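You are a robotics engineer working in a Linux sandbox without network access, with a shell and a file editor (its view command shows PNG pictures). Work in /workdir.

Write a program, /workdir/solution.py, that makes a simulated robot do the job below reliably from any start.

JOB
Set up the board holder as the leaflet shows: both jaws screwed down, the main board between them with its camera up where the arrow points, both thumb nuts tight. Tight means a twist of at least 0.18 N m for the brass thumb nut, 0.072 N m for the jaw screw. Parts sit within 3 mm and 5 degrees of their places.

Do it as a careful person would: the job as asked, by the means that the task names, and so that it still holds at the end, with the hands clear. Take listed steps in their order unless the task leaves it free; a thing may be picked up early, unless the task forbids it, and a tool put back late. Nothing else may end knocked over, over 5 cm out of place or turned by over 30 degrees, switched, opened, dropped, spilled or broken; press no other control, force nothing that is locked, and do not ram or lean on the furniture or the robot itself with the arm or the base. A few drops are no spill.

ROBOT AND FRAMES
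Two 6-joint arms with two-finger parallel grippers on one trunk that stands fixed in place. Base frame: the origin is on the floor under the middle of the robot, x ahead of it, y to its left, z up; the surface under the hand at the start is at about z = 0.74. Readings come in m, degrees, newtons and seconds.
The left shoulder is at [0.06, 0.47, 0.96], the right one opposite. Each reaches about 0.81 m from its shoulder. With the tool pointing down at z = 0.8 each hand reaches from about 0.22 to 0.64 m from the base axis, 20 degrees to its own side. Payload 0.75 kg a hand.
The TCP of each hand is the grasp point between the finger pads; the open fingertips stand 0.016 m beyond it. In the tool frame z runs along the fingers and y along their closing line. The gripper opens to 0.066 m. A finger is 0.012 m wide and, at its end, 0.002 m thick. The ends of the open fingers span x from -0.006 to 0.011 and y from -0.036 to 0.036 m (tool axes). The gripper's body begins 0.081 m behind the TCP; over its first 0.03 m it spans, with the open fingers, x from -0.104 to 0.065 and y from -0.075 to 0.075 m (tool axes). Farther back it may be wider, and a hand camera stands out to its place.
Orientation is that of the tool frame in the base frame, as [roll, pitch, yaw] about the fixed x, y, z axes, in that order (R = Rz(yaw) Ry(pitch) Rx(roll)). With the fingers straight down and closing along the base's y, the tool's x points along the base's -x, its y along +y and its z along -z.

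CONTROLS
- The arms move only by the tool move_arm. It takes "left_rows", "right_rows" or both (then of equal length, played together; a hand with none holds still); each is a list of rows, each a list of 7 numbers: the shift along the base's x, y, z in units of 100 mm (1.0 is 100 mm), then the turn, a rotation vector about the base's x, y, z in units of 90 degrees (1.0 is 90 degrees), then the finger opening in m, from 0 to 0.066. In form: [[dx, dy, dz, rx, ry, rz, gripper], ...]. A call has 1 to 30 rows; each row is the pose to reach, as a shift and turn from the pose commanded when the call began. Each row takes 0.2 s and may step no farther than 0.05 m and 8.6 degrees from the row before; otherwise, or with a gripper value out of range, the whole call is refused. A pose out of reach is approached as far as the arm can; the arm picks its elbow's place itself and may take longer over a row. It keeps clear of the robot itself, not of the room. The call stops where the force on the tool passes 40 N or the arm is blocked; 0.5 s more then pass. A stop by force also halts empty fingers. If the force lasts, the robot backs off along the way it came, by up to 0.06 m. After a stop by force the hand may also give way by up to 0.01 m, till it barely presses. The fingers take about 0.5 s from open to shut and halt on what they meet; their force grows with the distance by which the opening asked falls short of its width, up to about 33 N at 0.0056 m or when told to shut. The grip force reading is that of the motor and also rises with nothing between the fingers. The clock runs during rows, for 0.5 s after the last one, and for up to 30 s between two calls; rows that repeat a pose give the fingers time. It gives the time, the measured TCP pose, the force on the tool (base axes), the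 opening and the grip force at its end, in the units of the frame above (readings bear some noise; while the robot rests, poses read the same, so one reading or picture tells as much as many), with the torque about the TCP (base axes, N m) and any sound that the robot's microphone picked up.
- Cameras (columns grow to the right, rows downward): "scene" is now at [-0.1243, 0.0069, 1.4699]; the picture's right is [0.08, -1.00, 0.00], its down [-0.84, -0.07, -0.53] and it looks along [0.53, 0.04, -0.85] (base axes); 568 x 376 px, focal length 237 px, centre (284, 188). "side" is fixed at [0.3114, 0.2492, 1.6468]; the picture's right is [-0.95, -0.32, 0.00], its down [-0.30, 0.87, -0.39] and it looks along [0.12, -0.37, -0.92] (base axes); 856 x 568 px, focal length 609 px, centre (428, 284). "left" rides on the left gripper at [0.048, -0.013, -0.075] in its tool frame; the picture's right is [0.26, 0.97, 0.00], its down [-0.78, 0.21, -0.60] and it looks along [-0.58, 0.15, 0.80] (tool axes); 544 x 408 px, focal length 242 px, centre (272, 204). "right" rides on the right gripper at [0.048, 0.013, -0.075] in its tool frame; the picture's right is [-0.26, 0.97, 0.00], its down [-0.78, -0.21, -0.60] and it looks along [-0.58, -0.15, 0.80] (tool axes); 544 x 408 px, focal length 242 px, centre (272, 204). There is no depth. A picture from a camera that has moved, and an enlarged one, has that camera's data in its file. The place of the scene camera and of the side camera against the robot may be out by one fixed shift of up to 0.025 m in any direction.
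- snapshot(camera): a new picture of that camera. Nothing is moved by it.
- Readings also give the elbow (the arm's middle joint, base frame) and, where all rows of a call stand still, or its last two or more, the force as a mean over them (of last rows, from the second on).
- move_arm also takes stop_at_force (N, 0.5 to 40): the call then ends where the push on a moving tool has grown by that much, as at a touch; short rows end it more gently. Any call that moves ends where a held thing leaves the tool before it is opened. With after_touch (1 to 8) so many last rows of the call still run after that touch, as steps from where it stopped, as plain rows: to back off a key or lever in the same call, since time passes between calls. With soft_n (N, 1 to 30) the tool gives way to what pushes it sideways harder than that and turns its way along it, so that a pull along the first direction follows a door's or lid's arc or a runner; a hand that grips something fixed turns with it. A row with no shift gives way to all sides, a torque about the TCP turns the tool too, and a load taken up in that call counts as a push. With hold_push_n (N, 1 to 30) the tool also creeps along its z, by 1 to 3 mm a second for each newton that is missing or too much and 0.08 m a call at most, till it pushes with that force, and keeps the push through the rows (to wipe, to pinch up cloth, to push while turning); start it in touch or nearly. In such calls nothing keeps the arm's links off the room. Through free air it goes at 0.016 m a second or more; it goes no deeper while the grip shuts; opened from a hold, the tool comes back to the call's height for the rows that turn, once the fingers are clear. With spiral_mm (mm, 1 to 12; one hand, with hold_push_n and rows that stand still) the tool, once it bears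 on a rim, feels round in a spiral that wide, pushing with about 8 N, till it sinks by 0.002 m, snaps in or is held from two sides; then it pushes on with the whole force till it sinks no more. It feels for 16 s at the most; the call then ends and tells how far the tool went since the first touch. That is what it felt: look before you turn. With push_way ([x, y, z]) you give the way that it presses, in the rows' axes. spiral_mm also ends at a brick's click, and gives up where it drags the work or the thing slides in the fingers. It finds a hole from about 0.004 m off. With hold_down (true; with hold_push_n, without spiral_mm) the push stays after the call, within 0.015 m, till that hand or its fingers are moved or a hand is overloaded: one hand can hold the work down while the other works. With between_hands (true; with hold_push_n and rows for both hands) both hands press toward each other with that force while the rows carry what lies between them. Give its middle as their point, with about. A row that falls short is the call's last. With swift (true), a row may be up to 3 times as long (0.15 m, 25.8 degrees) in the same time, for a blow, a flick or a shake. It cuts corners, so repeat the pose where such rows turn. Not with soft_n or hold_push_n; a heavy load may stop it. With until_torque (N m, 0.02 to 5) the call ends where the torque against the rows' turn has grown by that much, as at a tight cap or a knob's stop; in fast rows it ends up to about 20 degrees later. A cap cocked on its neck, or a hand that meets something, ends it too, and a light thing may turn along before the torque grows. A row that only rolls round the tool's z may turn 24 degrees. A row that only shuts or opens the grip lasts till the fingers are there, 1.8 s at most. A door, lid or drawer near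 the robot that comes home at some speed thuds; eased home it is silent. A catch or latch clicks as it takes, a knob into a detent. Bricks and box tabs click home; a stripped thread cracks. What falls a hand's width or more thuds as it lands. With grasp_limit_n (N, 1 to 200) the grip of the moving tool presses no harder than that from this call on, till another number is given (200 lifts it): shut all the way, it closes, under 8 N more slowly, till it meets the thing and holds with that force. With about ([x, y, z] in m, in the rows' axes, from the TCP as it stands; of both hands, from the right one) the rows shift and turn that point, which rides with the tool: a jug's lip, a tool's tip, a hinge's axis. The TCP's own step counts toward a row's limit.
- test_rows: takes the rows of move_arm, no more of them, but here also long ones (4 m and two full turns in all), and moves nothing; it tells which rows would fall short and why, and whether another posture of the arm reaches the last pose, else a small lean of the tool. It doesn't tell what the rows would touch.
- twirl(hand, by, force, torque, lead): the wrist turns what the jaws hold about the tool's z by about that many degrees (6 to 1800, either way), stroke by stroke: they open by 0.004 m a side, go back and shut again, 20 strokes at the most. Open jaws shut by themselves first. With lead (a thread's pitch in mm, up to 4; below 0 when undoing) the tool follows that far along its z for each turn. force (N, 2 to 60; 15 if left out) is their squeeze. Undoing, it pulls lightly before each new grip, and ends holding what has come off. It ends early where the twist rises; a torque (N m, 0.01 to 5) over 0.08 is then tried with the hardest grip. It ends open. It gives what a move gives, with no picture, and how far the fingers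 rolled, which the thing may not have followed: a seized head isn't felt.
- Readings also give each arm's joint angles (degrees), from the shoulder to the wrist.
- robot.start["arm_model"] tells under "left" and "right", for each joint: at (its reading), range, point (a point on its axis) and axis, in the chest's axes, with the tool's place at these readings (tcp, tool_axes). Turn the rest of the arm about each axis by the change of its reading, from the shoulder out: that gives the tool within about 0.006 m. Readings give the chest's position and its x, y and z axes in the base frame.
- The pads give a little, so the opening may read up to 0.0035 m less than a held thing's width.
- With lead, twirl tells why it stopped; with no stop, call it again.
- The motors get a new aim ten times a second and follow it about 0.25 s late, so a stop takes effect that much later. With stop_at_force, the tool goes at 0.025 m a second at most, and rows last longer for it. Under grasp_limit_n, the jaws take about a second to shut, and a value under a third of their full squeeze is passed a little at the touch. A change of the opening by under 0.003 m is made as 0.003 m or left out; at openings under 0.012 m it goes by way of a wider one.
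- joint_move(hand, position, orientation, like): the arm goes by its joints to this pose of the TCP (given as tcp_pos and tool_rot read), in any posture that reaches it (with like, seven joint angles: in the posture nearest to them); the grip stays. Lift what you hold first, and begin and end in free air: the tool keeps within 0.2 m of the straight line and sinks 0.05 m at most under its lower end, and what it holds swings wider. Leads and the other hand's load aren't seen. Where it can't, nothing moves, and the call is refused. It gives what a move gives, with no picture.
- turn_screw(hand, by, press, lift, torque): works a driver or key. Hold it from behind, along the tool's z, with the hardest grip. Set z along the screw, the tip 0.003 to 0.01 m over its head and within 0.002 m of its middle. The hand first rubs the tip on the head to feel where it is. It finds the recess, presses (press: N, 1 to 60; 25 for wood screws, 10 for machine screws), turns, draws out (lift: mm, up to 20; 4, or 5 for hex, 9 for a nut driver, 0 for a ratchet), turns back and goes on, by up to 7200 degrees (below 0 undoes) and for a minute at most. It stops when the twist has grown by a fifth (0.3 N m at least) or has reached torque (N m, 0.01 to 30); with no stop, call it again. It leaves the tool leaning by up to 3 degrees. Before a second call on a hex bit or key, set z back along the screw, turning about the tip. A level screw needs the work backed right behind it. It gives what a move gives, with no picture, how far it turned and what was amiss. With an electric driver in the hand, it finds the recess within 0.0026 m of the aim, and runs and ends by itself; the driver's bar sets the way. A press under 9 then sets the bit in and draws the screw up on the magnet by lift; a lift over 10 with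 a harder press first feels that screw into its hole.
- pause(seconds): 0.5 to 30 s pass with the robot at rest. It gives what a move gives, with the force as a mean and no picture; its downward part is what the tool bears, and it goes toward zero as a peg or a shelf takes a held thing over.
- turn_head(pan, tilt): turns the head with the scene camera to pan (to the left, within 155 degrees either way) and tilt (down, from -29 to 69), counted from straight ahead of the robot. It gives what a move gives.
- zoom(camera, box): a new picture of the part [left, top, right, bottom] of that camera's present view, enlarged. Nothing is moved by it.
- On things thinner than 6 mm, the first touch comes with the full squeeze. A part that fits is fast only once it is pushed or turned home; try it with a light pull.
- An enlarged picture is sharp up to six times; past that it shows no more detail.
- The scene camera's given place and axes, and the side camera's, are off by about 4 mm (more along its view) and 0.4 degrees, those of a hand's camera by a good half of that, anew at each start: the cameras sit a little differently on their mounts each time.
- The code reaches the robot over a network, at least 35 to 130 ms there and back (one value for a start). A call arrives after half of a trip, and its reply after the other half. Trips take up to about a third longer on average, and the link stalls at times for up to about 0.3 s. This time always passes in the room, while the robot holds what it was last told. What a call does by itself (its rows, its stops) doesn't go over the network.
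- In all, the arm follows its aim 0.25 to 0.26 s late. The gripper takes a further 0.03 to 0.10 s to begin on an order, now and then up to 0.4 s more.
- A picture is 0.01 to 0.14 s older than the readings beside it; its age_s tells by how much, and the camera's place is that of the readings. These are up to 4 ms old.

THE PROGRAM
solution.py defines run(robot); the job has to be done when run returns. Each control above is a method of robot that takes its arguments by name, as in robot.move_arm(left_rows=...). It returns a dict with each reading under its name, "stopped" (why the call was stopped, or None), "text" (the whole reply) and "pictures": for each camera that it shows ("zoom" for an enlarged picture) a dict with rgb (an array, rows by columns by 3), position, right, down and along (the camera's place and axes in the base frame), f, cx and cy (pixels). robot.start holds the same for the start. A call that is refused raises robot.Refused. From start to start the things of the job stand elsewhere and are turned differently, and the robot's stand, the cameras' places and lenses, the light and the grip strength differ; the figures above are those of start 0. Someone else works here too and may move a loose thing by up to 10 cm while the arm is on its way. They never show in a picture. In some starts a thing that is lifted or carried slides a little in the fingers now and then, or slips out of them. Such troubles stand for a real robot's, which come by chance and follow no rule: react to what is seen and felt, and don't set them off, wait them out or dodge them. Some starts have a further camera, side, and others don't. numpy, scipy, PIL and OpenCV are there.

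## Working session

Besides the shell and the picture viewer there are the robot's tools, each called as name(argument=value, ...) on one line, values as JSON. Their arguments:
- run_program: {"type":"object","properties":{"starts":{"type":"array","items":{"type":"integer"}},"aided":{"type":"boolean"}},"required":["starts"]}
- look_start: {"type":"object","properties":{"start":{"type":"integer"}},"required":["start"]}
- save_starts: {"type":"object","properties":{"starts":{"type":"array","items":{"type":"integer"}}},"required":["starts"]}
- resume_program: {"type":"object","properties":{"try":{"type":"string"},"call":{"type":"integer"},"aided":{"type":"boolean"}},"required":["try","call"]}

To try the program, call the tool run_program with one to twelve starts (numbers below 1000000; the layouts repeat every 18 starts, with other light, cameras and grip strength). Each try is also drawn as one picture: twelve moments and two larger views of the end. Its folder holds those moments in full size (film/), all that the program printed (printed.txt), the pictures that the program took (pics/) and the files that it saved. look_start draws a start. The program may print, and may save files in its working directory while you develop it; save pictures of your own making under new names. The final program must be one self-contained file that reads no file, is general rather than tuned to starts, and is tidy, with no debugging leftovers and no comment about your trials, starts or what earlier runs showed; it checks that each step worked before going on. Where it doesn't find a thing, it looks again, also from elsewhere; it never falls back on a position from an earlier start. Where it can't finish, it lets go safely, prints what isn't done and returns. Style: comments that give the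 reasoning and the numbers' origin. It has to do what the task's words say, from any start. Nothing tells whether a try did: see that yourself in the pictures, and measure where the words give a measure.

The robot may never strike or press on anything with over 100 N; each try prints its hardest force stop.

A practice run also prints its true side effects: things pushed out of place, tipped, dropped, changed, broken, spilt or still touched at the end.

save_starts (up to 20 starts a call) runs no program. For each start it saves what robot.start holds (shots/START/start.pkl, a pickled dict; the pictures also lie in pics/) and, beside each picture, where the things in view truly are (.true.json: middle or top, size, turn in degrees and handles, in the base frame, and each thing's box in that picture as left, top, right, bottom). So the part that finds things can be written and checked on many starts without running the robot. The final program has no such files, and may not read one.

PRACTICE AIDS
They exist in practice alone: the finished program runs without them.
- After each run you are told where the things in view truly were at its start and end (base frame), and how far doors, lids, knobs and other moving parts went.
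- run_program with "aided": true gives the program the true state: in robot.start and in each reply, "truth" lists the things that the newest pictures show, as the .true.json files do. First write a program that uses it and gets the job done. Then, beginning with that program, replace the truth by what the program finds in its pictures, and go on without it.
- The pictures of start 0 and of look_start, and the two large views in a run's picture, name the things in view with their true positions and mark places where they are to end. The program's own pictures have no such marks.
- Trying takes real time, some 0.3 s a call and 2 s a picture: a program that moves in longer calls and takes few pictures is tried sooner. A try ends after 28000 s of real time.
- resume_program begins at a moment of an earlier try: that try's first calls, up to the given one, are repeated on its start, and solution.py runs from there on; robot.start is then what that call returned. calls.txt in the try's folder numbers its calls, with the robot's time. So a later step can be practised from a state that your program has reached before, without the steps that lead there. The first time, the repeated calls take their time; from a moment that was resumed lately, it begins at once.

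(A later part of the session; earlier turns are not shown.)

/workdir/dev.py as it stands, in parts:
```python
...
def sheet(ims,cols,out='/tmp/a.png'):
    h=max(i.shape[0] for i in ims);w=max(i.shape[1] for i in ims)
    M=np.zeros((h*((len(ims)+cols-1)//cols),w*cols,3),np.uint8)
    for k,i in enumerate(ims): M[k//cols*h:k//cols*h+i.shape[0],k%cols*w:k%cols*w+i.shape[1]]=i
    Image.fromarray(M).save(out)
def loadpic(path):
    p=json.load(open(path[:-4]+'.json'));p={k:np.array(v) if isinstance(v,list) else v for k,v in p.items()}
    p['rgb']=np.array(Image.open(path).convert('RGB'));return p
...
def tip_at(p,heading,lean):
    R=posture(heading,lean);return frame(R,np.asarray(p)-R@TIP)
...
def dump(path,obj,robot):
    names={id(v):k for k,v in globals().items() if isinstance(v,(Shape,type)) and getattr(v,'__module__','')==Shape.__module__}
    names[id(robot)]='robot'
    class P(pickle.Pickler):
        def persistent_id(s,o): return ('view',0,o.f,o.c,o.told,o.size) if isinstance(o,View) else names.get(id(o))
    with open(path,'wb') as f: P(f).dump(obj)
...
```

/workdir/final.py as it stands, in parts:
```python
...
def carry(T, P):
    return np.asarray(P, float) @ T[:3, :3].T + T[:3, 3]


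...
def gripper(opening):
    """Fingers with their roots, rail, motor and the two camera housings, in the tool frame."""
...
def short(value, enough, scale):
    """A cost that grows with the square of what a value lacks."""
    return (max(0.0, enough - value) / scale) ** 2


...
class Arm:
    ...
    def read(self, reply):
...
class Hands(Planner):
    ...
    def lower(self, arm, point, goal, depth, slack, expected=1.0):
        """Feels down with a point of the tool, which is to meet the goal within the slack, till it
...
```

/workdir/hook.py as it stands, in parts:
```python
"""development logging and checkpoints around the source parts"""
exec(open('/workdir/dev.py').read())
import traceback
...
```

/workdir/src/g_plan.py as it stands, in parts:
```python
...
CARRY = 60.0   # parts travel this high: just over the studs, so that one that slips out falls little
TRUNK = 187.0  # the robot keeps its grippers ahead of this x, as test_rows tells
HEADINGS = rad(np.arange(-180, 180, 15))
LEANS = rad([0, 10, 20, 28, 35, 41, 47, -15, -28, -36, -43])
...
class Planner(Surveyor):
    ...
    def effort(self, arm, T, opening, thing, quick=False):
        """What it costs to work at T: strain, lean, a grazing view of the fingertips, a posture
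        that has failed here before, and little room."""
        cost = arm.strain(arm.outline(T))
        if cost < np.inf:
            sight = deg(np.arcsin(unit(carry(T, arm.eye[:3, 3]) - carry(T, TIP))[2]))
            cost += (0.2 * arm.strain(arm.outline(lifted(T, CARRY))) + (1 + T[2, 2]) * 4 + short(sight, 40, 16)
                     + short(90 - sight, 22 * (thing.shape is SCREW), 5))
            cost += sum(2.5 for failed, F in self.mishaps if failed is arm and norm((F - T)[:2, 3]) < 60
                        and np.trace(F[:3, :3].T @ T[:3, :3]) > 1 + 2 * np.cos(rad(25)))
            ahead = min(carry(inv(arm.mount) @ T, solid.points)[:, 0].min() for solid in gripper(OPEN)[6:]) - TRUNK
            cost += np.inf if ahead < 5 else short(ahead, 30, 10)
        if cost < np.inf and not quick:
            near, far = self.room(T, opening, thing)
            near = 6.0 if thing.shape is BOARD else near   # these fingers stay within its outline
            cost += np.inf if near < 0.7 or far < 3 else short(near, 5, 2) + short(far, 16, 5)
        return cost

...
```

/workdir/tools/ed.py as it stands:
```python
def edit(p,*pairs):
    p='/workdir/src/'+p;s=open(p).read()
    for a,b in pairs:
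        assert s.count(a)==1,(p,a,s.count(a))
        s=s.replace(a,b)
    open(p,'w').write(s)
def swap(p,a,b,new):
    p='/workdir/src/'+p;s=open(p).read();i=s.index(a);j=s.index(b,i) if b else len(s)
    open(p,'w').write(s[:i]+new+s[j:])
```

```bash
cd /workdir && cat src/d_arm.py
```

```text
# ----------------------------------------------------------------------------------------------
# An arm: where its hand truly is, and how to get it somewhere in spite of the joints' friction
# ----------------------------------------------------------------------------------------------

JOINTS = [0, 1, 3, 4, 5, 6]   # of the seven readings, the third belongs to no joint
OPEN = 66.0
WRIST = np.array([0.0, 0.0, -200.0])   # where the wrist's axes meet, in the tool frame
STRAIGHTEST = 12.0                     # degrees of bend that the elbow always keeps


def short(value, enough, scale):
    """A cost that grows with the square of what a value lacks."""
    return (max(0.0, enough - value) / scale) ** 2


def posture(heading, lean):
    """Tool axes for fingers that lean from straight down toward the heading and close across it."""
    return exp(UP * heading) @ exp([0, -lean, 0]) @ np.diag([-1.0, 1.0, -1.0])


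def between(A, B, mm=30.0, degrees=7.0):
    """Poses along the straight way from A to B, without A."""
    d = gap(B, A)
    n = int(np.ceil(max(norm(d[:3]) / mm, deg(norm(d[3:])) / degrees, 1e-6)))
    return [nudge(A, d * (k + 1) / n) for k in range(n)]


class Arm:
    """The readings come from the motors and miss the true hand by some mm and degrees. A Kalman
    filter learns that from each picture of the holder. Its state: six joint offsets, the shoulder's
    mounting, the hand's mounting, and a remainder that holds only near the present posture."""

    PRIOR = np.r_[rad([2.0] * 6), 15, 15, 3, rad([0.7, 0.7, 1.5]), [2.0] * 3, rad([0.4] * 3),
                  0.5, 0.5, 0.8, rad([0.15] * 3)]

    def __init__(self, bench, side):
        self.bench, self.side, self.sign, start = bench, side, 1 if side == "left" else -1, bench.robot.start
        model, chest = start["arm_model"][side], np.array(start["chest position"])
        self.zero = rad(np.array(model["at"])[JOINTS])
        self.limits = rad(np.array(model["range"])[JOINTS])
        self.points = (np.array(model["point"])[JOINTS] + chest) * 1000
        self.axes = unit(np.array(model["axis"])[JOINTS])
        self.end = frame(Rotation.from_matrix(np.array(model["tool_axes"]).T).as_matrix(),
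                         (np.array(model["tcp"]) + chest) * 1000)
        self.shoulder = self.points[1]
        self.upper, self.fore = norm(self.points[2] - self.shoulder), norm(carry(self.end, WRIST) - self.points[2])
        self.crank = np.arccos(unit(self.points[2] - self.shoulder)[2]) - self.zero[1]   # of the upper arm
        self.x, self.P = np.zeros(24), np.diag(self.PRIOR ** 2)
        self.grip, self.opening, self.held, self.q, self.parked, self.calibrated = OPEN, OPEN, None, None, False, False
        self.read(start)
        self.goal, self.lag = self.q, np.zeros(6)   # the angles last asked for; the aim's lead on them
        self.commanded = posture(yaw_of(self.told) + np.pi, 0)   # the hands begin straight down
        self.lens = View(start["pictures"][side])
        self.eye = inv(self.told) @ self.lens.told   # the camera in the tool frame

    def chain(self, q):
        T, axes, points = np.eye(4), [], []
        for axis, point, angle in zip(self.axes, self.points, q - self.zero):
            axes.append(T[:3, :3] @ axis)
            points.append(T[:3, :3] @ point + T[:3, 3])
            R = exp(axis * angle)
            T = T @ frame(R, point - R @ point)
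        T = T @ self.end
        return T, np.c_[np.cross(axes, T[:3, 3] - points), axes].T

    def truly(self, q):
        T, J = self.chain(q + self.x[:6])
        return nudge(self.mount @ T @ self.hand, self.x[18:]), J

    def outline(self, T):
        """The joint angles for T in closed form, elbow up and wrist bent down; None if too far."""
        T = inv(self.mount) @ nudge(T, -self.x[18:]) @ inv(self.hand)
        x, y, z = carry(T, WRIST) - self.shoulder
        cosine = (x * x + y * y + z * z - self.upper ** 2 - self.fore ** 2) / (2 * self.upper * self.fore)
        if abs(cosine) > np.cos(rad(STRAIGHTEST)):
            return None
        waist, bend = np.arctan2(y, x), np.arccos(cosine)
        rise = np.arctan2(np.hypot(x, y), z) - np.arctan2(self.fore * np.sin(bend), self.upper + self.fore * cosine)
        M = (exp(UP * waist) @ exp([0, rise + bend, 0])).T @ T[:3, :3]
        way = self.axes[0, 2]
        return np.array([way * waist, rise - self.crank, bend + self.crank, way * np.arctan2(M[1, 2], M[0, 2]),
                         np.arccos(np.clip(M[2, 2], -1, 1)), way * np.arctan2(M[2, 1], -M[2, 0])]) - self.x[:6]

    def strain(self, q):
        """What a posture costs: nothing well inside the arm's range, endless beyond it."""
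        if q is None:
            return np.inf
        spare = deg(np.minimum(q - self.limits[:, 0], self.limits[:, 1] - q))
        bend, forearm, pitch = deg([q[2] + self.x[2] - self.crank, q[3], q[4]])
        if spare[1] < 0.8 or spare[3:].min() < 6 or pitch < 18 or abs(forearm) > 115:
            return np.inf
        return (short(spare[1], 7, 5) + short(spare[1], 3.8, 0.9) + short(spare[3:].min(), 20, 12)
                + short(bend, 36, 14) + short(pitch, 40, 16) + 0.5 * (forearm / 90) ** 2)

    @staticmethod
    def solve(forward, T, q):
        for _ in range(12):
            F, J = forward(q)
            miss = gap(T, F)
            if norm(miss[:3]) < 0.02 and norm(miss[3:]) < 1e-4:
                break
            step = np.linalg.lstsq(J, miss, rcond=1e-6)[0]
            q = q + step * min(1, 0.2 / np.abs(step).max())
        return q

    def joints(self, T):
        """The joint angles that truly put the hand at T; at the end of the reach it leans a little."""
        tip = carry(T, TIP)
        axis = unit(np.cross(T[:3, 2], tip - self.shoulder))
        for lean in rad(np.arange(0, 8, 0.1)):
            leaning = swung(T, axis * lean, tip)
            q = self.outline(leaning)
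            if q is not None and (np.abs(np.clip(q, *self.limits.T) - q) < 0.02).all():
                return self.solve(self.truly, leaning, q)
        raise Trouble("a pose is out of the %s arm's reach" % self.side)

    def read(self, reply):
        side = self.side
        self.width, self.squeeze = reply[side + "_gripper_width"] * 1000, reply[side + "_grasp_force"]
        self.twist = reply[side + "_wrist_torque"][2]
        told = frame(Rotation.from_euler("xyz", reply[side + "_tool_rot"], degrees=True).as_matrix(),
                     np.array(reply[side + "_tcp_pos"]) * 1000)
        # The pose is read more finely than the angles are, so the angles are taken from it.
        q = self.solve(self.chain, told, rad(np.array(reply[side + "_joint angles"])[JOINTS]))
        if self.q is not None:
            keep = np.exp(-deg(norm(q - self.q)) / 40)
            self.x[18:] *= keep
            self.P[18:] *= keep
            self.P[:, 18:] *= keep
            self.P[18:, 18:] += np.diag(self.PRIOR[18:] ** 2) * (1 - keep ** 2)
        self.told, self.q = told, q
        self.update()

    def update(self):
        self.mount = nudge(shift(*self.shoulder), self.x[6:12]) @ shift(*-self.shoulder)
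        self.hand = nudge(np.eye(4), self.x[12:18])
        self.pose = self.truly(self.q)[0]
        if self.held:
            self.held.pose = self.pose @ self.hold

    def sensitivity(self, point):
        """How the state moves and turns the hand, told about a point."""
        T, J = self.truly(self.q)
        H = np.hstack([J, about(self.shoulder, T[:3, 3]), np.kron(np.eye(2), T[:3, :3]), np.eye(6)])
        return about(T[:3, 3], point) @ H

    def learn(self, seen, place):
        """Takes in the fit of a thing whose place is known."""
        x0 = self.x.copy()
        for _ in range(2):
            camera = self.pose @ self.eye
            turn = np.kron(np.eye(2), camera[:3, :3])
            noise = turn @ np.linalg.inv(seen.info + spread(30, 0.5)) @ turn.T
            H = self.sensitivity(place[:3, 3])
            gain = self.P @ H.T @ np.linalg.inv(H @ self.P @ H.T + noise)
            self.x = x0 + gain @ (gap(place, camera @ seen.pose) + H @ (self.x - x0))
            self.update()
        self.P = self.P - gain @ H @ self.P

    def play(self, q):
        """Friction holds a joint still while its aim moves within this half width, as measured by
        small steps to and fro. The shoulder's grows with the load, that is with the reach."""
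        reach = norm((carry(self.chain(q)[0], WRIST) - self.shoulder)[:2])
        return rad([0.17, 0.00195 * reach, 0.4, 0.05, 0.15, 0.13])

    def send(self, aims, grips, **options):
        """Sends the motors' aims as rows, filled in so that none steps too far. Rows count from
        the commanded pose, which the hand sags from; that sag is kept, turning with the waist."""
        aim, steps = self.goal + self.lag, []
        start = last = frame(self.commanded, self.chain(aim)[0][:3, 3])
        sag, waist = log(self.commanded @ self.chain(aim)[0][:3, :3].T), aim[0]

        def command(q):
            return nudge(self.chain(q)[0], np.r_[0, 0, 0, exp(self.axes[0] * (q[0] - waist)) @ sag])

        for to, grip in zip(aims, np.broadcast_to(self.grip if grips is None else grips, len(aims))):
            d = gap(command(to), last)
            n = int(max(norm(d[:3]) / 45, deg(norm(d[3:])) / 8)) + 1
            steps += [(command(aim + (to - aim) * (k + 1) / n), grip) for k in range(n)]
            aim, last = to, steps[-1][0]
        for k in range(0, len(steps), 30):
            rows = [[*(gap(T, start) / np.repeat([100, np.pi / 2], 3)), grip / 1000] for T, grip in steps[k:k + 30]]
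            start, self.grip = steps[k:k + 30][-1]
            reply = self.bench.call("move_arm", **{self.side + "_rows": np.array(rows).tolist()}, **options)
            self.commanded = (self.told if reply["stopped"] else start)[:3, :3]
            if reply["stopped"]:
                break
        return reply

    def drive(self, angles, grips=None, pressing=False, **options):
        """One call through these joint angles. A joint that turns back has its aim taken across its
        play. In free air the move starts from where the arm is; when pressing, from where it was
        last sent, since what it falls short by is then the push."""
        if not pressing:
            self.goal = self.q
        q, lag, aims = self.goal, self.lag, []
        for to in angles:
            moves = ((to - q) * lag > 0) | (np.abs(to - q) > rad([0.03, 0.08, 0.1, 0.1, 0.1, 0.1]))
            lag = np.where(moves, np.sign(to - q) * self.play(to), lag)
            if not aims and abs(lag[1] - self.lag[1]) > rad(0.3):   # the shoulder would set off late
                aims.append(q + np.r_[self.lag[0], lag[1], self.lag[2:]])
            q = np.where(moves, to, q)
            aims.append(q + lag)
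        reply = self.send(aims, grips, **options)
        self.goal, self.lag = (self.q, 0 * lag) if reply["stopped"] else (q, lag)
        return reply

    def pinch(self, grip, **options):
        """Only the fingers move; such a row lasts till they are there."""
        return self.send([self.goal + self.lag], grip, **options)

    def ease(self):
        """Takes the push away, so that the hand doesn't spring when it lets go."""
        self.send([self.q], None)
        self.goal, self.lag = self.q, 0 * self.lag

    def follow(self, poses, grips=None, pressing=False, **options):
        return self.drive([self.joints(T) for T in poses], grips, pressing, **options)

    def go(self, *stations, grip=None, pressing=False, **options):
        poses = [self.truly(self.goal)[0] if pressing else self.pose]
        for T in stations:
            poses += between(poses[-1], T)
        return self.follow(poses[1:], grip, pressing, **options)

    def creep(self, T, point):
        """A short step that brings this point of the tool to where T has it. Turns of under half a
        degree are left out, as they only stir the joints."""
        if norm(gap(T, self.pose)[3:]) < rad(0.5):
            T = shift(*(carry(T, point) - carry(self.pose, point))) @ self.pose
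        return self.go(T)

    def levers(self, point):
        """How each joint moves a point of the tool; and how far it goes aside with each mm that the
        shoulder alone lifts it."""
        T, J = self.truly(self.q)
        J = (about(T[:3, 3], carry(T, point)) @ J)[:3]
        return J, J[:2, 1] / J[2, 1]

    def step(self, point, up, aside=(0, 0)):
        """Shifts the aim of a point of the tool, whether or not it has followed so far: up by the
        shoulder alone, aside by the wrist alone. In a straight step the wrist would swing out
        wherever the shoulder sticks or something is in the way."""
        J, slant = self.levers(point)
        W = J[:2, 3:5] - np.outer(slant, J[2, 3:5])
        wrist = np.linalg.solve(W.T @ W + 900 * np.eye(2), W.T @ aside)
        return self.drive([self.goal + np.r_[0, up / J[2, 1], 0, wrist, 0]], pressing=True)
```

```bash
cd /workdir && sed -n 1,74p src/c_parts.py; sed -n 94,131p src/c_parts.py; python - <<'EOF'
import json
for R,a,b in(('runs/064_start53',867,876),('runs/064_start37',1200,1208)):
    for l in open(R+'/moves.txt'):
        m=json.loads(l)
        if a<=m[0]<=b: print(m[:5],'q0',m[6][:3],'goal',m[9][:3],'lag',m[10][:3],'q',m[11][:3])
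EOF
sed -n '870,874p' runs/064_start53/calls.txt | cut -c1-260
```

```text
# ----------------------------------------------------------------------------------------------
# The parts and the gripper, measured in close-ups. Each part stands on its own z = 0.
# ----------------------------------------------------------------------------------------------

TABLE = 740.0                  # height of the bench, from the task
PLATE, JAW_HIGH = 13.8, 12.0   # top of the holder's plate; thickness of a jaw
STUD_X, STUD_TOP, HOLE_X = 60.0, 41.0, 88.0
JAW_X = 69.0                   # a seated jaw's middle; its holes lie 9 inward and 19 outward of that
DECK = PLATE + JAW_HIGH        # what the board, the nuts and the screws' heads come to lie on
BRACKET = 4.0                  # height of the jaws' brackets
NUT_R, NUT_HIGH, NUT_START = 14.0, 13.0, 33.0   # it slides down its stud that far before it bites
SHANK, HEAD, SHANK_R, HEAD_R = 18.0, 4.0, 2.5, 4.5
BLOCK_HIGH, BLOCK_X, BLOCK_SEAT = 16.0, 18.0, 4.4   # the screws' tips stand that high in their block
REST_HIGH = 11.0               # a white block that the board may lie on or lean against
TIP = np.array([2.5, 0.0, 16.0])   # midway between the fingertips, in the tool frame


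def holder_shape():
    """The bolted base, with x along its arrow."""
    s = Shape("holder")
    s.solids.append(Solid(corners((-104, 104), (-45, 45), (0, PLATE))))
    for k in (1, -1):
        side, end = np.array([0, k, 0]), np.array([k, 0, 0])
        # The plate's far edge counts only from over 33 degrees up; lower, the rail hides it.
        for y, z, *edge in ((44.9, PLATE, side, DARK, unit(UP + 0.65 * side), side),
                            (44.9, 0, side - UP, DARK, side), (36.65, 17.8, side, LIGHT),
                            (32.4, 17.8, -side, LIGHT, UP, -side)):
            s.line((-97, k * y, z), (97, k * y, z), *edge, n=50)
        for y0, y1 in ((-45, -14), (14, 45)):
            s.line((k * 103.9, y0, PLATE), (k * 103.9, y1, PLATE), end, DARK, UP, end)
            s.line((k * 103.9, y0, 0), (k * 103.9, y1, 0), end - UP, DARK, end)
        s.solids.append(Solid(corners((-100, 100), (k * 32, k * 36.6), (PLATE, 17.8))))
        s.circle(k * HOLE_X, 0, PLATE, 2.72, DARK)
        s.post(k * STUD_X, 0, 3, PLATE + 2, STUD_TOP - 2, LIGHT, 8)
        s.circle(k * STUD_X, 0, STUD_TOP, 2, ANY, 10)
        s.box(sorted((k * 103, k * 126)), (-12, 12), (0, 3), DARK, crease=None, foot=False, inset=2)
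        s.circle(k * 116, 0, 6.4, 4.55, LIGHT)
    s.patch([(-13.6, -4.6), (0, -4.6), (0, -11), (13.85, 0), (0, 11), (0, 4.6), (-13.6, 4.6)], 14.1, WARM)
    s.patch([(82, -44.5), (98.7, -40.9), (82, -37.3)], 14.1, WARM)
    return s


def jaw_shape():
    """A jaw, with x from its brackets toward its screw hole."""
    s = Shape("jaw", 1.5)
    s.box((-29, 29), (-30, 30), (0, JAW_HIGH), BLUE)
    s.circle(STUD_X - JAW_X, 0, JAW_HIGH, 3.5, DARK, 20)
    s.circle(HOLE_X - JAW_X, 0, JAW_HIGH, 2.9, DARK, 20)
    for k in (1, -1):
        s.solids.append(Solid(corners((-26.5, -15), (k * 15.5, k * 27), (JAW_HIGH, JAW_HIGH + BRACKET))))
    return s


def board_shape():
    """The main board, with x toward its camera: the sheet, two shields, camera, chip and socket."""
    s = Shape("board", 1.5)
    s.box((-50, 50), (-22, 22), (0, 1), GREEN, crease=None, inset=3)
    for xs, ys, top, kind in (((-30, -8), (-16, 16), 2.4, BARE), ((-4, 14), (-1, 17), 2.4, BARE),
                              ((22, 38), (-8, 8), 4.2, DARK), ((-3, 9), (-17, -6), 1.8, DARK),
                              ((-41, -35), (-12, 12), 1.5, DARK)):
        s.box(xs, ys, (1, top), kind, crease=None, foot=kind == DARK)
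    return s


def nut_shape():
    s = Shape("thumb nut", rough=0.5)
    # The knurl's ribs reach the full radius; the rims average 0.42 less.
    s.rim(NUT_HIGH, NUT_R - 0.42, 1, WARM, ANY, 56)
    s.rim(0, NUT_R - 0.42, -1, WARM, None, 56)
    s.post(0, 0, NUT_R - 0.1, 0, NUT_HIGH, WARM, 6)
    s.circle(0, 0, NUT_HIGH, 3.28, ANY, 12)
    return s


def finger_corners(k, opening, z):
    """Section of a finger at z, down to 26 behind its tip. The pads toe in by 5.8 degrees."""
    t = (TIP[2] - z) / 26
    xs, ys = (-2.5 - 9.45 * t, 7.5 + 4.65 * t), opening / 2 + np.array([-0.2 + 2.65 * t, 1.5 + 12.55 * t])
    return np.array([[xs[i], k * ys[j], z] for i, j in ((0, 0), (1, 0), (1, 1), (0, 1))])


def fingers_shape(opening):
    s = Shape()
    for k in (1, -1):
        tip, root = finger_corners(k, opening, TIP[2]), finger_corners(k, opening, -10)
        faces = unit(np.cross(np.roll(tip, -1, 0) - tip, root - tip))
        faces *= np.sign(((tip - np.r_[tip, root].mean(0)) * faces).sum(1))[:, None]
        for i in range(4):
            a, b = faces[i], faces[i - 1]
            s.line(tip[i], root[i], a + b, DARK, a, b, n=24)
            s.line(tip[i], root[i], a + b, DARK, b, a, n=24)
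            s.line(tip[i], tip[(i + 1) % 4], UP + a, DARK, a, UP, n=3 if i % 2 else 10)
        s.solids.append(Solid(np.r_[tip, root]))
    return s


@functools.lru_cache(None)
def gripper(opening):
    """Fingers with their roots, rail, motor and the two camera housings, in the tool frame."""
    solids = []
    for k in (1, -1):
        ys = k * (opening / 2 + np.array([4.5, 26.5]))
        solids.append(Solid(np.r_[finger_corners(k, opening, TIP[2]), finger_corners(k, opening, -28)]))
        solids.append(Solid(np.r_[finger_corners(k, opening, -26), corners((-28, 24), ys, (-36, -50)),
                                  corners((-20, 20), ys, (-72,))]))
    return solids + [Solid(corners(*box)) for box in (
        ((-24, 24), (-75, 75), (-98, -72)), ((-32, 32), (-30, 30), (-200, -98)),
        ((45, 65), (-24, 24), (-90, -68)), ((-104, -50), (-24, 24), (-125, -81)))]


HOLDER, JAW, BOARD, NUT, SCREW, BLOCK = (make() for make in (
    holder_shape, jaw_shape, board_shape, nut_shape, screw_shape, block_shape))
[867, 'left', True, False, 1] q0 [41.118, 64.535, 35.986] goal [40.6, 62.734, 38.826] lag [0.17, 1.146, -0.4] q [41.125, 64.751, 35.553]
[868, 'left', True, False, 1] q0 [41.125, 64.751, 35.553] goal [40.6, 62.734, 38.826] lag [0.17, 1.146, -0.4] q [41.167, 65.283, 34.603]
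[870, 'left', True, False, 22] q0 [41.162, 65.165, 34.823] goal [34.459, 63.858, 37.758] lag [-0.17, 1.149, -0.4] q [33.97, 67.136, 30.97]
[873, 'left', False, False, 23] q0 [33.566, 69.936, 24.333] goal [40.6, 62.731, 38.835] lag [0.17, 1.146, -0.4] q [40.98, 66.73, 31.507]
[874, 'left', True, False, 1] q0 [40.98, 66.73, 31.507] goal [40.6, 62.731, 38.835] lag [0.17, 1.146, -0.4] q [40.892, 67.04, 30.908]
[875, 'left', True, False, 1] q0 [40.892, 67.04, 30.908] goal [40.6, 62.731, 38.835] lag [0.17, 1.146, -0.4] q [40.943, 67.221, 30.637]
[876, 'left', True, False, 1] q0 [40.943, 67.221, 30.637] goal [40.6, 62.731, 38.835] lag [0.17, 1.146, -0.4] q [40.985, 67.086, 30.902]
[1200, 'right', True, False, 1] q0 [55.335, 51.482, 61.064] goal [54.619, 53.491, 56.653] lag [0.17, 1.089, -0.4] q [55.489, 52.098, 59.883]
[1203, 'right', False, False, 9] q0 [55.866, 50.784, 62.464] goal [54.448, 51.923, 58.611] lag [-0.17, -1.08, 0.4] q [54.186, 51.128, 60.292]
[1204, 'right', True, False, 1] q0 [54.186, 51.128, 60.292] goal [54.448, 52.057, 58.611] lag [-0.17, 1.08, 0.4] q [54.21, 51.625, 60.845]
[1206, 'right', True, False, 1] q0 [54.322, 51.611, 60.873] goal [54.495, 52.526, 58.611] lag [0.17, 1.081, 0.4] q [54.354, 51.612, 60.893]
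[1207, 'right', True, False, 1] q0 [54.354, 51.612, 60.893] goal [54.534, 52.642, 58.323] lag [0.17, 1.082, -0.4] q [54.454, 51.909, 60.302]
[1208, 'right', True, False, 1] q0 [54.454, 51.909, 60.302] goal [54.566, 52.769, 58.075] lag [0.17, 1.083, -0.4] q [54.541, 52.301, 59.542]
870 1075.2 s move_arm
871 1076.1 s move_arm
872 1076.9 s move_arm
873 1082.4 s move_arm
874 1083.2 s move_arm
```

```bash
cd /workdir && python - <<'EOF'
import json,numpy as np
np.set_printoptions(precision=1,suppress=True,linewidth=200)
for R,a,b in(('runs/064_start53',800,935),):
    for l in open(R+'/moves.txt'):
        m=json.loads(l)
        if a<=m[0]<=b and m[4]>3: 
            q0,g0,l0,g,lag,q=map(np.array,m[6:12]);print(m[0],'press' if m[2] else 'free ','STOP' if m[3] else '    ',m[4],'q0-g0',(q0-g0)[[1,2,3,4]],'q-g',(q-g)[[1,2,3,4]],'elb',q[2].round(1))
EOF
grep -h "stopped in row" runs/*/log.txt | cut -d' ' -f2- | cut -c1-140 | sed 's/row [0-9]*//' | sort | uniq -c | sort -rn | head -5; grep -rh "torque against\|torque.*grown" runs/0[0-3]*/printed.txt | head -2 | cut -c1-300
```

```text
800 free       16 q0-g0 [0. 0. 0. 0.] q-g [ 1.1 -0.9 -0.6  0.5] elb 35.5
804 free       27 q0-g0 [ 0.9 -3.9  0.2  2.2] q-g [-0.4  3.   0.2 -1.5] elb 41.5
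813 press STOP 22 q0-g0 [-0.   0.2 -0.1 -0.5] q-g [0. 0. 0. 0.] elb 52.9
816 free       8 q0-g0 [-0.1  0.1 -0.5 -0. ] q-g [ 1.4 -1.7 -0.6  1.3] elb 37.4
820 press      22 q0-g0 [ 1.6 -2.  -0.6  1.3] q-g [ 3.5 -6.8  1.7  5.4] elb 30.6
823 free       23 q0-g0 [-0.1 -1.2  0.3  1. ] q-g [ 0.3  0.8 -2.6 -1.4] elb 39.8
825 press      22 q0-g0 [ 0.4  0.7 -2.8 -1.2] q-g [ 0.6 -1.1  0.6  0.9] elb 36.4
828 free       23 q0-g0 [ 0.1 -0.3  0.3  0.1] q-g [-0.5  2.5 -3.3 -2.6] elb 41.5
832 press      22 q0-g0 [-0.3  2.1 -3.3 -2.4] q-g [ 0.2 -0.4  0.2  0.2] elb 36.9
835 free       23 q0-g0 [ 0.  -0.1 -0.  -0. ] q-g [-0.5  2.4 -3.4 -2.5] elb 41.4
837 press      22 q0-g0 [-0.6  2.6 -3.5 -2.7] q-g [-0.1  0.1  0.3 -0.3] elb 37.7
840 free       23 q0-g0 [-0.2  0.3 -0.  -0.7] q-g [-1.   3.2 -3.1 -2.5] elb 42.2
844 press      22 q0-g0 [-0.8  2.9 -3.3 -2.6] q-g [ 0.  -0.3  0.1  0.4] elb 37.1
847 free       23 q0-g0 [-0.1  0.1 -0.2  0. ] q-g [-0.7  2.7 -3.1 -2.3] elb 41.6
849 press      22 q0-g0 [-0.4  2.1 -3.4 -2.1] q-g [-0.2  0.1  0.2 -0.1] elb 37.8
852 free       23 q0-g0 [-0.1  0.1  0.1 -0.3] q-g [-1.1  3.3 -3.4 -2.7] elb 42.2
856 press      22 q0-g0 [-0.9  3.  -3.5 -2.7] q-g [-0.3  0.3  0.3 -0.1] elb 37.8
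859 free       23 q0-g0 [-0.   0.   0.   0.1] q-g [-0.7  2.5 -3.3 -2. ] elb 41.3
861 press STOP 22 q0-g0 [-0.7  2.6 -3.3 -2.2] q-g [0. 0. 0. 0.] elb 55.6
864 free       8 q0-g0 [-0.  -0.  -0.5  0.1] q-g [ 1.8 -2.8 -0.8  2.1] elb 36.0
870 press      22 q0-g0 [ 2.4 -4.  -0.8  2.9] q-g [ 3.3 -6.8  1.3  5.4] elb 31.0
873 free       23 q0-g0 [ 0.2 -1.4  0.3  0.9] q-g [ 4.  -7.3  0.2  6.1] elb 31.5
881 press      22 q0-g0 [ 3.8 -7.5  0.   5.7] q-g [-0.4  0.4 -0.  -0.2] elb 38.0
884 free       23 q0-g0 [ 0.  -0.1  0.1 -0.2] q-g [ 3.3 -5.9  0.1  5.1] elb 32.9
895 press      22 q0-g0 [ 3.5 -6.9 -0.1  5.4] q-g [-0.5  0.8  0.2 -0.4] elb 38.4
898 free       23 q0-g0 [-0.2  0.4  0.  -0.6] q-g [ 4.  -7.5  0.3  6.7] elb 31.4
911 press      22 q0-g0 [ 4.2 -9.3  0.   7.5] q-g [-0.3  0.3  0.1 -0.1] elb 38.0
914 free       23 q0-g0 [-0.   0.1  0.1  0.1] q-g [ 4.5 -8.2  0.3  7.2] elb 30.6
928 press      22 q0-g0 [ 3.7 -8.3  0.1  6.7] q-g [-0.8  1.   0.2 -0.6] elb 38.5
931 free       23 q0-g0 [-0.   0.  -0.3  0.8] q-g [ 4.5 -8.4  0.4  6.3] elb 30.4
      5 STOP stopped in  (right hand): the held thing left the tool; the commanded pose is now the measured one
      2 STOP stopped in  (right hand): the arm was blocked (hand on something outside); the commanded pose is now the measured one
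      2 STOP stopped in  (left hand): the held thing left the tool; the commanded pose is now the measured one
      1 stroke 78.20 [0.40 -0.14 -0.47] 7.80 0.00 [-1.7 -7.7 0.6] [0.01 0.31 -0.13] stopped in  (left hand): the held thing left the tool; the
      1 stroke 5.56 [1.9 -4.3 1.8] 26.90 26.90 [1.7 -2.3 1.7] [0.07 -0.17 -0.25] stopped in  (right hand): the torque grew by the amount asked;
```

```bash
cd /workdir && awk '{c=substr($1,2)+0} c>=856 && c<=1000' runs/064_start37/log.txt | cut -c1-130 | grep -v survey | head -40;  awk '{c=substr($1,2)+0} c>=966 && c<=1000' runs/064_start37/log.txt | cut -c1-130 | grep -v survey | head -16
```

```text
c856 gauge 0.88 [-0.05 0.01 -0.12 0.24 -0.05 0.00] #80
c856 == mount board 0 t=1226/1038
c866 plan 2.04 left 16 True
c868 spot 0.91 [-0.8 -0.3 -0.4 -0.6 -2.2 0.0] #81
c868 == pick left board (h79 l-28) t=1239/1049
c870 spot 0.91 [0.2 -0.6 0.5 0.5 1.3 0.1] #82
c872   step True [-1.7 2.5] 7.87
c873   step False [-0.56 0.34] 8.15
c874   step False [1.7 -0.4] 8.52
c875   step False [1.5 -0.8] 8.56
c876   step False [0.9 -0.6] 7.80
c877   step False [0.74 0.59] 6.38
c878   step False [0.63 0.58] 6.25
c879   step False [0.63 0.55] 6.15
c880   step False [0.63 0.55] 6.15
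c881   step False [0.63 0.55] 6.15
c882   step False [0.64 0.52] 6.05
c883   step False [0.64 0.52] 6.05
c884 grip [-3.8 1.5 4.8 0.6 -0.1 1.7] 0.00 24.30
c885 !! pick the fingers didn't get hold of it
c896 plan 3.09 left 16 True
c898 spot 0.97 [-0.8 0.0 -0.4 0.0 -1.4 0.1] #83
c898 == pick left board (h-100 l27) t=1268/1067
c900 spot 0.98 [0.16 -0.40 -0.01 -0.29 0.07 0.03] #84
c902   step False [-0.5 2.6] 8.48
c903   step False [-0.2 1.0] 6.94
c904   step False [-0.6 1.0] 5.82
c905   step False [-0.8 0.9] 5.43
c906   step False [-1.1 0.9] 5.41
c907   step False [-1.1 0.8] 5.42
c908   step False [-1.1 0.8] 5.32
c909   step False [-1.1 0.8] 5.31
c910   step False [-1.1 0.8] 5.32
c911 grip [3.1 0.3 4.2 -0.0 0.4 0.6] 0.00 26.00
c912 !! pick the fingers didn't get hold of it
c923 plan 3.50 right 16 True
c925 spot 0.95 [-0.0 0.0 -0.5 -0.4 -1.3 -0.0] #85
c925 == pick right board (h79 l-28) t=1295/1085
c927 spot 0.97 [-0.16 0.20 0.02 0.14 0.16 0.09] #86
c929   step True [-1.1 -5.2] 9.69
c975 plan 4.94 right 16 True
c977 spot 0.96 [-0.3 -0.6 -0.4 -0.4 -1.2 -0.0] #89
c977 == pick right board (h79 l0) t=1346/1119
c979 spot 1.00 [0.06 0.43 -0.24 0.19 0.10 0.06] #90
c981   step True [-1.4 -3.6] 7.88
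c982   step False [-0.9 -1.7] 6.36
c983   step False [-0.4 -1.2] 5.27
c984   step False [-0.16 -0.69] 4.37
c985   step False [0.14 -0.08] 2.58
c986   step True [0.6 1.0] 1.68
c987   step False [0.22 0.55] 1.28
c988   step False [-0.34 -0.58] 0.50
c989   step True [-0.4 -0.9] 0.11
c990   step True [-0.4 -0.9] 0.11
c991   step False [-0.38 -0.81] 0.10
c992   step False [-0.28 -0.81] 0.10
```

```bash
cd /workdir && grep -l "test_rows" runs/*/calls.txt | tail -3; tail -25 $(dirname $(grep -l "test_rows" runs/*/calls.txt | tail -1))/printed.txt | cut -c1-330; cat > steps.py <<'EOF'
def run(robot):
    job=Job(robot);arm=job.arms[1]
    def ok(T):
        row=[*(gap(T,arm.told)/np.repeat([100,np.pi/2],3)),0.026]
        t=robot.test_rows(right_rows=[row])['text']
        return t
    out=open('probe.txt','w')
    out.write(ok(tip_at((300,-100,752),rad(79),0))[:600]+'\n'+ok(tip_at((150,-50,752),rad(79),0))[:600]+'\n')
    good=ok(tip_at((300,-100,752),rad(79),0))[:30]
    for h,l in((90,0),(90,-28),(-90,28),(90,28),(0,0),(45,0),(135,0)):
        res=[]
        for y in(-200,-150,-100,-50,0):
            lo,hi=120,340
            for _ in range(7):
                x=(lo+hi)/2
                t=ok(tip_at((x,y,752),rad(h),rad(l)))
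                if 'short' in t.lower() and t[:30]!=good: lo=x
                else: hi=x
            res.append(round(hi))
        out.write('%s %s %s\n'%(h,l,res));out.flush()
EOF
```

```text
runs/063_start35/calls.txt
```

run_program(starts=[37], aided=true)

```text
start 37: the program ran to its end; ended at 20 s after 248 calls; force stops 0; side effects: none; picture: runs/065_start37/film.png
truly, at the start (base frame, m): blue holder jaw middle [0.384, 0.107, 0.748], turned 154.0 degrees; blue holder jaw middle [0.445, -0.313, 0.748], turned 163.0 degrees; green main board middle [0.235, -0.072, 0.753], turned -100.0 degrees; jaw screw middle [0.32, 0.155, 0.755], turned -90.0 degrees; jaw screw middle [0.32, 0.119, 0.755], turned -90.0 degrees; brass thumb nut middle [0.291, -0.212, 0.746], turned -53.0 degrees; brass thumb nut middle [0.311, -0.34, 0.746], turned -107.0 degrees; stubby screwdriver middle [0.243, 0.171, 0.756], turned -58.0 degrees; leaflet middle [0.604, -0.029, 0.873], turned -99.0 degrees
truly, at the end (base frame, m): blue holder jaw middle [0.384, 0.107, 0.748], turned 154.0 degrees; blue holder jaw middle [0.445, -0.313, 0.748], turned 163.0 degrees; green main board middle [0.235, -0.072, 0.753], turned -100.0 degrees; jaw screw middle [0.32, 0.155, 0.755], turned -90.0 degrees; jaw screw middle [0.32, 0.119, 0.755], turned -90.0 degrees; brass thumb nut middle [0.291, -0.212, 0.746], turned -53.0 degrees; brass thumb nut middle [0.311, -0.34, 0.746], turned -107.0 degrees; stubby screwdriver middle [0.243, 0.171, 0.756], turned -58.0 degrees; leaflet middle [0.604, -0.029, 0.873], turned -99.0 degrees
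```

```bash
cd /workdir && cat runs/065_start37/probe.txt
```

```text
every row is in reach
right hand would fall short: row 1 (row 1: the arm would meet the robot's body; short by 0.108 m and 23.0 degrees; no clear posture reaches the last pose from here)
90 0 [237, 237, 237, 237, 237]
90 -28 [251, 251, 251, 251, 340]
-90 28 [254, 254, 254, 254, 340]
90 28 [251, 251, 251, 251, 251]
0 0 [202, 202, 202, 202, 202]
45 0 [237, 237, 237, 237, 237]
135 0 [239, 239, 239, 239, 239]
```

```bash
cd /workdir && cat > steps.py <<'EOF'
def run(robot):
    job=Job(robot);arm=job.arms[1]
    def ok(T):
        row=[*(gap(T,arm.told)/np.repeat([100,np.pi/2],3)),0.026]
        return robot.test_rows(right_rows=[row])['text']
    out=open('probe.txt','w')
    for z in (745,800):
      for h in (0,45,90,135,170,-45,-90,-135):
        res=[]
        for l in(-40,-20,0,20,40):
            lo,hi=100,420
            for _ in range(8):
                x=(lo+hi)/2
                t=ok(tip_at((x,-150,z),rad(h),rad(l)))
                if 'short' in t.lower() and 'body' in t: lo=x
                else: hi=x
            res.append(round(hi))
        out.write('%s %s %s\n'%(z,h,res));out.flush()
EOF
```

```text
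(no output)
```

run_program(starts=[37], aided=true)

```text
start 37: the program ran to its end; ended at 53 s after 640 calls; force stops 0; side effects: none; picture: runs/066_start37/film.png
truly, at the start (base frame, m): blue holder jaw middle [0.384, 0.107, 0.748], turned 154.0 degrees; blue holder jaw middle [0.445, -0.313, 0.748], turned 163.0 degrees; green main board middle [0.235, -0.072, 0.753], turned -100.0 degrees; jaw screw middle [0.32, 0.155, 0.755], turned -90.0 degrees; jaw screw middle [0.32, 0.119, 0.755], turned -90.0 degrees; brass thumb nut middle [0.291, -0.212, 0.746], turned -53.0 degrees; brass thumb nut middle [0.311, -0.34, 0.746], turned -107.0 degrees; stubby screwdriver middle [0.243, 0.171, 0.756], turned -58.0 degrees; leaflet middle [0.604, -0.029, 0.873], turned -99.0 degrees
truly, at the end (base frame, m): blue holder jaw middle [0.384, 0.107, 0.748], turned 154.0 degrees; blue holder jaw middle [0.445, -0.313, 0.748], turned 163.0 degrees; green main board middle [0.235, -0.072, 0.753], turned -100.0 degrees; jaw screw middle [0.32, 0.155, 0.755], turned -90.0 degrees; jaw screw middle [0.32, 0.119, 0.755], turned -90.0 degrees; brass thumb nut middle [0.291, -0.212, 0.746], turned -53.0 degrees; brass thumb nut middle [0.311, -0.34, 0.746], turned -107.0 degrees; stubby screwdriver middle [0.243, 0.171, 0.756], turned -58.0 degrees; leaflet middle [0.604, -0.029, 0.873], turned -99.0 degrees
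```

```bash
cd /workdir && rm steps.py; cat runs/066_start37/probe.txt
```

```text
745 0 [174, 180, 202, 270, 289]
745 45 [204, 219, 236, 261, 289]
745 90 [251, 251, 238, 250, 251]
745 135 [311, 289, 239, 221, 206]
745 170 [351, 325, 216, 191, 182]
745 -45 [204, 220, 238, 262, 289]
745 -90 [254, 252, 239, 254, 254]
745 -135 [185, 222, 210, 200, 192]
800 0 [182, 184, 188, 200, 220]
800 45 [205, 210, 216, 228, 248]
800 90 [232, 225, 222, 225, 231]
800 135 [301, 229, 218, 210, 205]
800 170 [344, 212, 199, 189, 188]
800 -45 [205, 210, 218, 228, 251]
800 -90 [234, 226, 224, 226, 232]
800 -135 [101, 101, 101, 101, 101]
```

```bash
cd /workdir && cat > /tmp/k.py <<'EOF'
exec(open('/workdir/dev.py').read())
D=[]
for l in open('runs/066_start37/probe.txt'):
    w=l.replace('[','').replace(']','').replace(',','').split()
    z,h=int(w[0]),int(w[1])
    if h==-135: continue
    for le,x in zip((-40,-20,0,20,40),map(int,w[2:])): D.append((z,h,le,x))
G=gripper(26)
def pts(s):
    P=s.points;return np.vstack([(a*t+b*(1-t)) for a in P for b in P for t in(0,.25,.5)])
PP=np.vstack([pts(s) for s in G])
W=[carry(tip_at((0,0,z),rad(h),rad(l)),PP) for z,h,l,x in D];X=np.array([d[3] for d in D])
res=[]
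for Z0 in range(790,900,5):
  a=np.array([-(w[w[:,2]<Z0,0].min() if (w[:,2]<Z0).any() else 999) for w in W]);b=np.array([-w[:,0].min() for w in W])
  for X0 in range(165,215,3):
    for X1 in range(60,170,5):
        p=np.maximum(a+X0,b+X1);res.append((np.abs(p-X).mean(),Z0,X0,X1,p-X))
res.sort(key=lambda r:r[0])
for r in res[:3]: print(r[:4])
print(res[0][4].round().reshape(-1,5).astype(int))
EOF
python /tmp/k.py
```

```text
(np.float64(8.690587942418018), 835, 177, 60)
(np.float64(8.690587942418018), 835, 177, 65)
(np.float64(8.702912457038224), 835, 177, 70)
[[  7   2  38   2   4]
 [ -2  -4   9   8   4]
 [  1   1  14   2   1]
 [  5   7  10  -3  -2]
 [  0  -1   0   4   1]
 [ -2  -5   7   7   4]
 [ -2   0  13  -2  -2]
 [ -1  -2   0  -1  66]
 [-15 -12 -10 -14  23]
 [-16 -12 -15 -18 -14]
 [ 10  -1  -7 -12 -13]
 [  0   7   0  -3  -5]
 [-15 -12 -12 -14  20]
 [-18 -13 -17 -19 -16]]
```

```bash
cd /workdir && cat >> /tmp/k.py <<'EOF'
PP=np.vstack([s.points for s in G])
W=[carry(tip_at((0,0,z),rad(h),rad(l)),PP) for z,h,l,x in D]
res=[]
for Z0 in range(760,880,5):
  for sl in (.3,.5,.7,1,1.5,2,3):
    a=np.array([(-w[:,0]-sl*np.maximum(w[:,2]-Z0,0)).max() for w in W])
    X0=np.median(X-a);res.append((np.abs(a+X0-X).mean(),Z0,sl,X0,a+X0-X))
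res.sort(key=lambda r:r[0])
for r in res[:4]: print(r[:4])
print(res[0][4].round().reshape(-1,5).astype(int))
EOF
python /tmp/k.py | tail -18
```

```text
(np.float64(10.633938818492087), 805, 0.5, np.float64(180.1518177705432))
(np.float64(10.648286335196506), 845, 3, np.float64(175.07292261956454))
(np.float64(10.725934190656732), 800, 0.5, np.float64(182.63926246880584))
(np.float64(10.760907992186333), 810, 0.5, np.float64(178.68222237028218))
[[ 10  10  29  -2   9]
 [ -8  -8  -2   0   1]
 [  4  -3   3  -3   4]
 [  8   2  15  -5  -5]
 [  3  -9  55  25   4]
 [ -8  -9  -4  -1   1]
 [  1  -4   2  -7   1]
 [  2   1  15  41  58]
 [-12 -16  -9   6  14]
 [  0  -4  -8  -5   0]
 [  1  37   8 -16 -12]
 [ -7  79  44   0  -2]
 [-12 -16 -11   6  11]
 [ -2  -5 -10  -6  -1]]
```

```bash
cd /workdir && cat > /tmp/e.py <<'EOF'
exec(open('/workdir/tools/ed.py').read())
edit('g_plan.py',
('''TRUNK = 187.0  # the robot keeps its grippers ahead of this x, as test_rows tells
''','''TRUNK = 180.0, 805.0   # test_rows: the robot keeps its grippers ahead of this x, less so above this z
'''),
('''            ahead = min(carry(inv(arm.mount) @ T, solid.points)[:, 0].min() for solid in gripper(OPEN)[6:]) - TRUNK
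            cost += np.inf if ahead < 5 else short(ahead, 30, 10)
''','''            x, _, z = carry(inv(arm.mount) @ T, np.vstack([solid.points for solid in gripper(round(opening))])).T
            ahead = (x - TRUNK[0] + np.maximum(z - TRUNK[1], 0) / 2).min()
            cost += np.inf if ahead < 0 else short(ahead, 30, 10)
'''))
EOF
python /tmp/e.py; cat > tools/lie_data.py <<'EOF'
exec(open('/workdir/dev.py').read())
out=[]
for R,ks in(('064_start50',range(47,54)),('064_start47',[19,20,21,22]+list(range(53,66))),('064_start37',[44,45,46,47,48]),('062_start29',None)):
    if ks is None:
        ks=[int(l.split('#')[1]) for l in open('runs/%s/log.txt'%R) if ' spot ' in l and float(l.split()[2])<.75][:8]
    fs=sorted(glob.glob('runs/%s/pics/*.png'%R));small=[np.array(Image.open(f).convert('L').resize((34,25)),float) for f in fs]
    for k in ks:
        d=np.array(Image.open('runs/%s/d%03d.jpg'%(R,k)).convert('L').resize((34,25)),float)
        i=np.argmin([np.abs(d-s).mean() for s in small]);out.append(fs[i])
print(len(out));json.dump(out,open('/tmp/lie.json','w'))
sheet([cv2.resize(loadpic(f)['rgb'],None,fx=.35,fy=.35,interpolation=cv2.INTER_AREA) for f in out],7)
EOF
rm -f /tmp/a.png; python tools/lie_data.py
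```

```text
34
```

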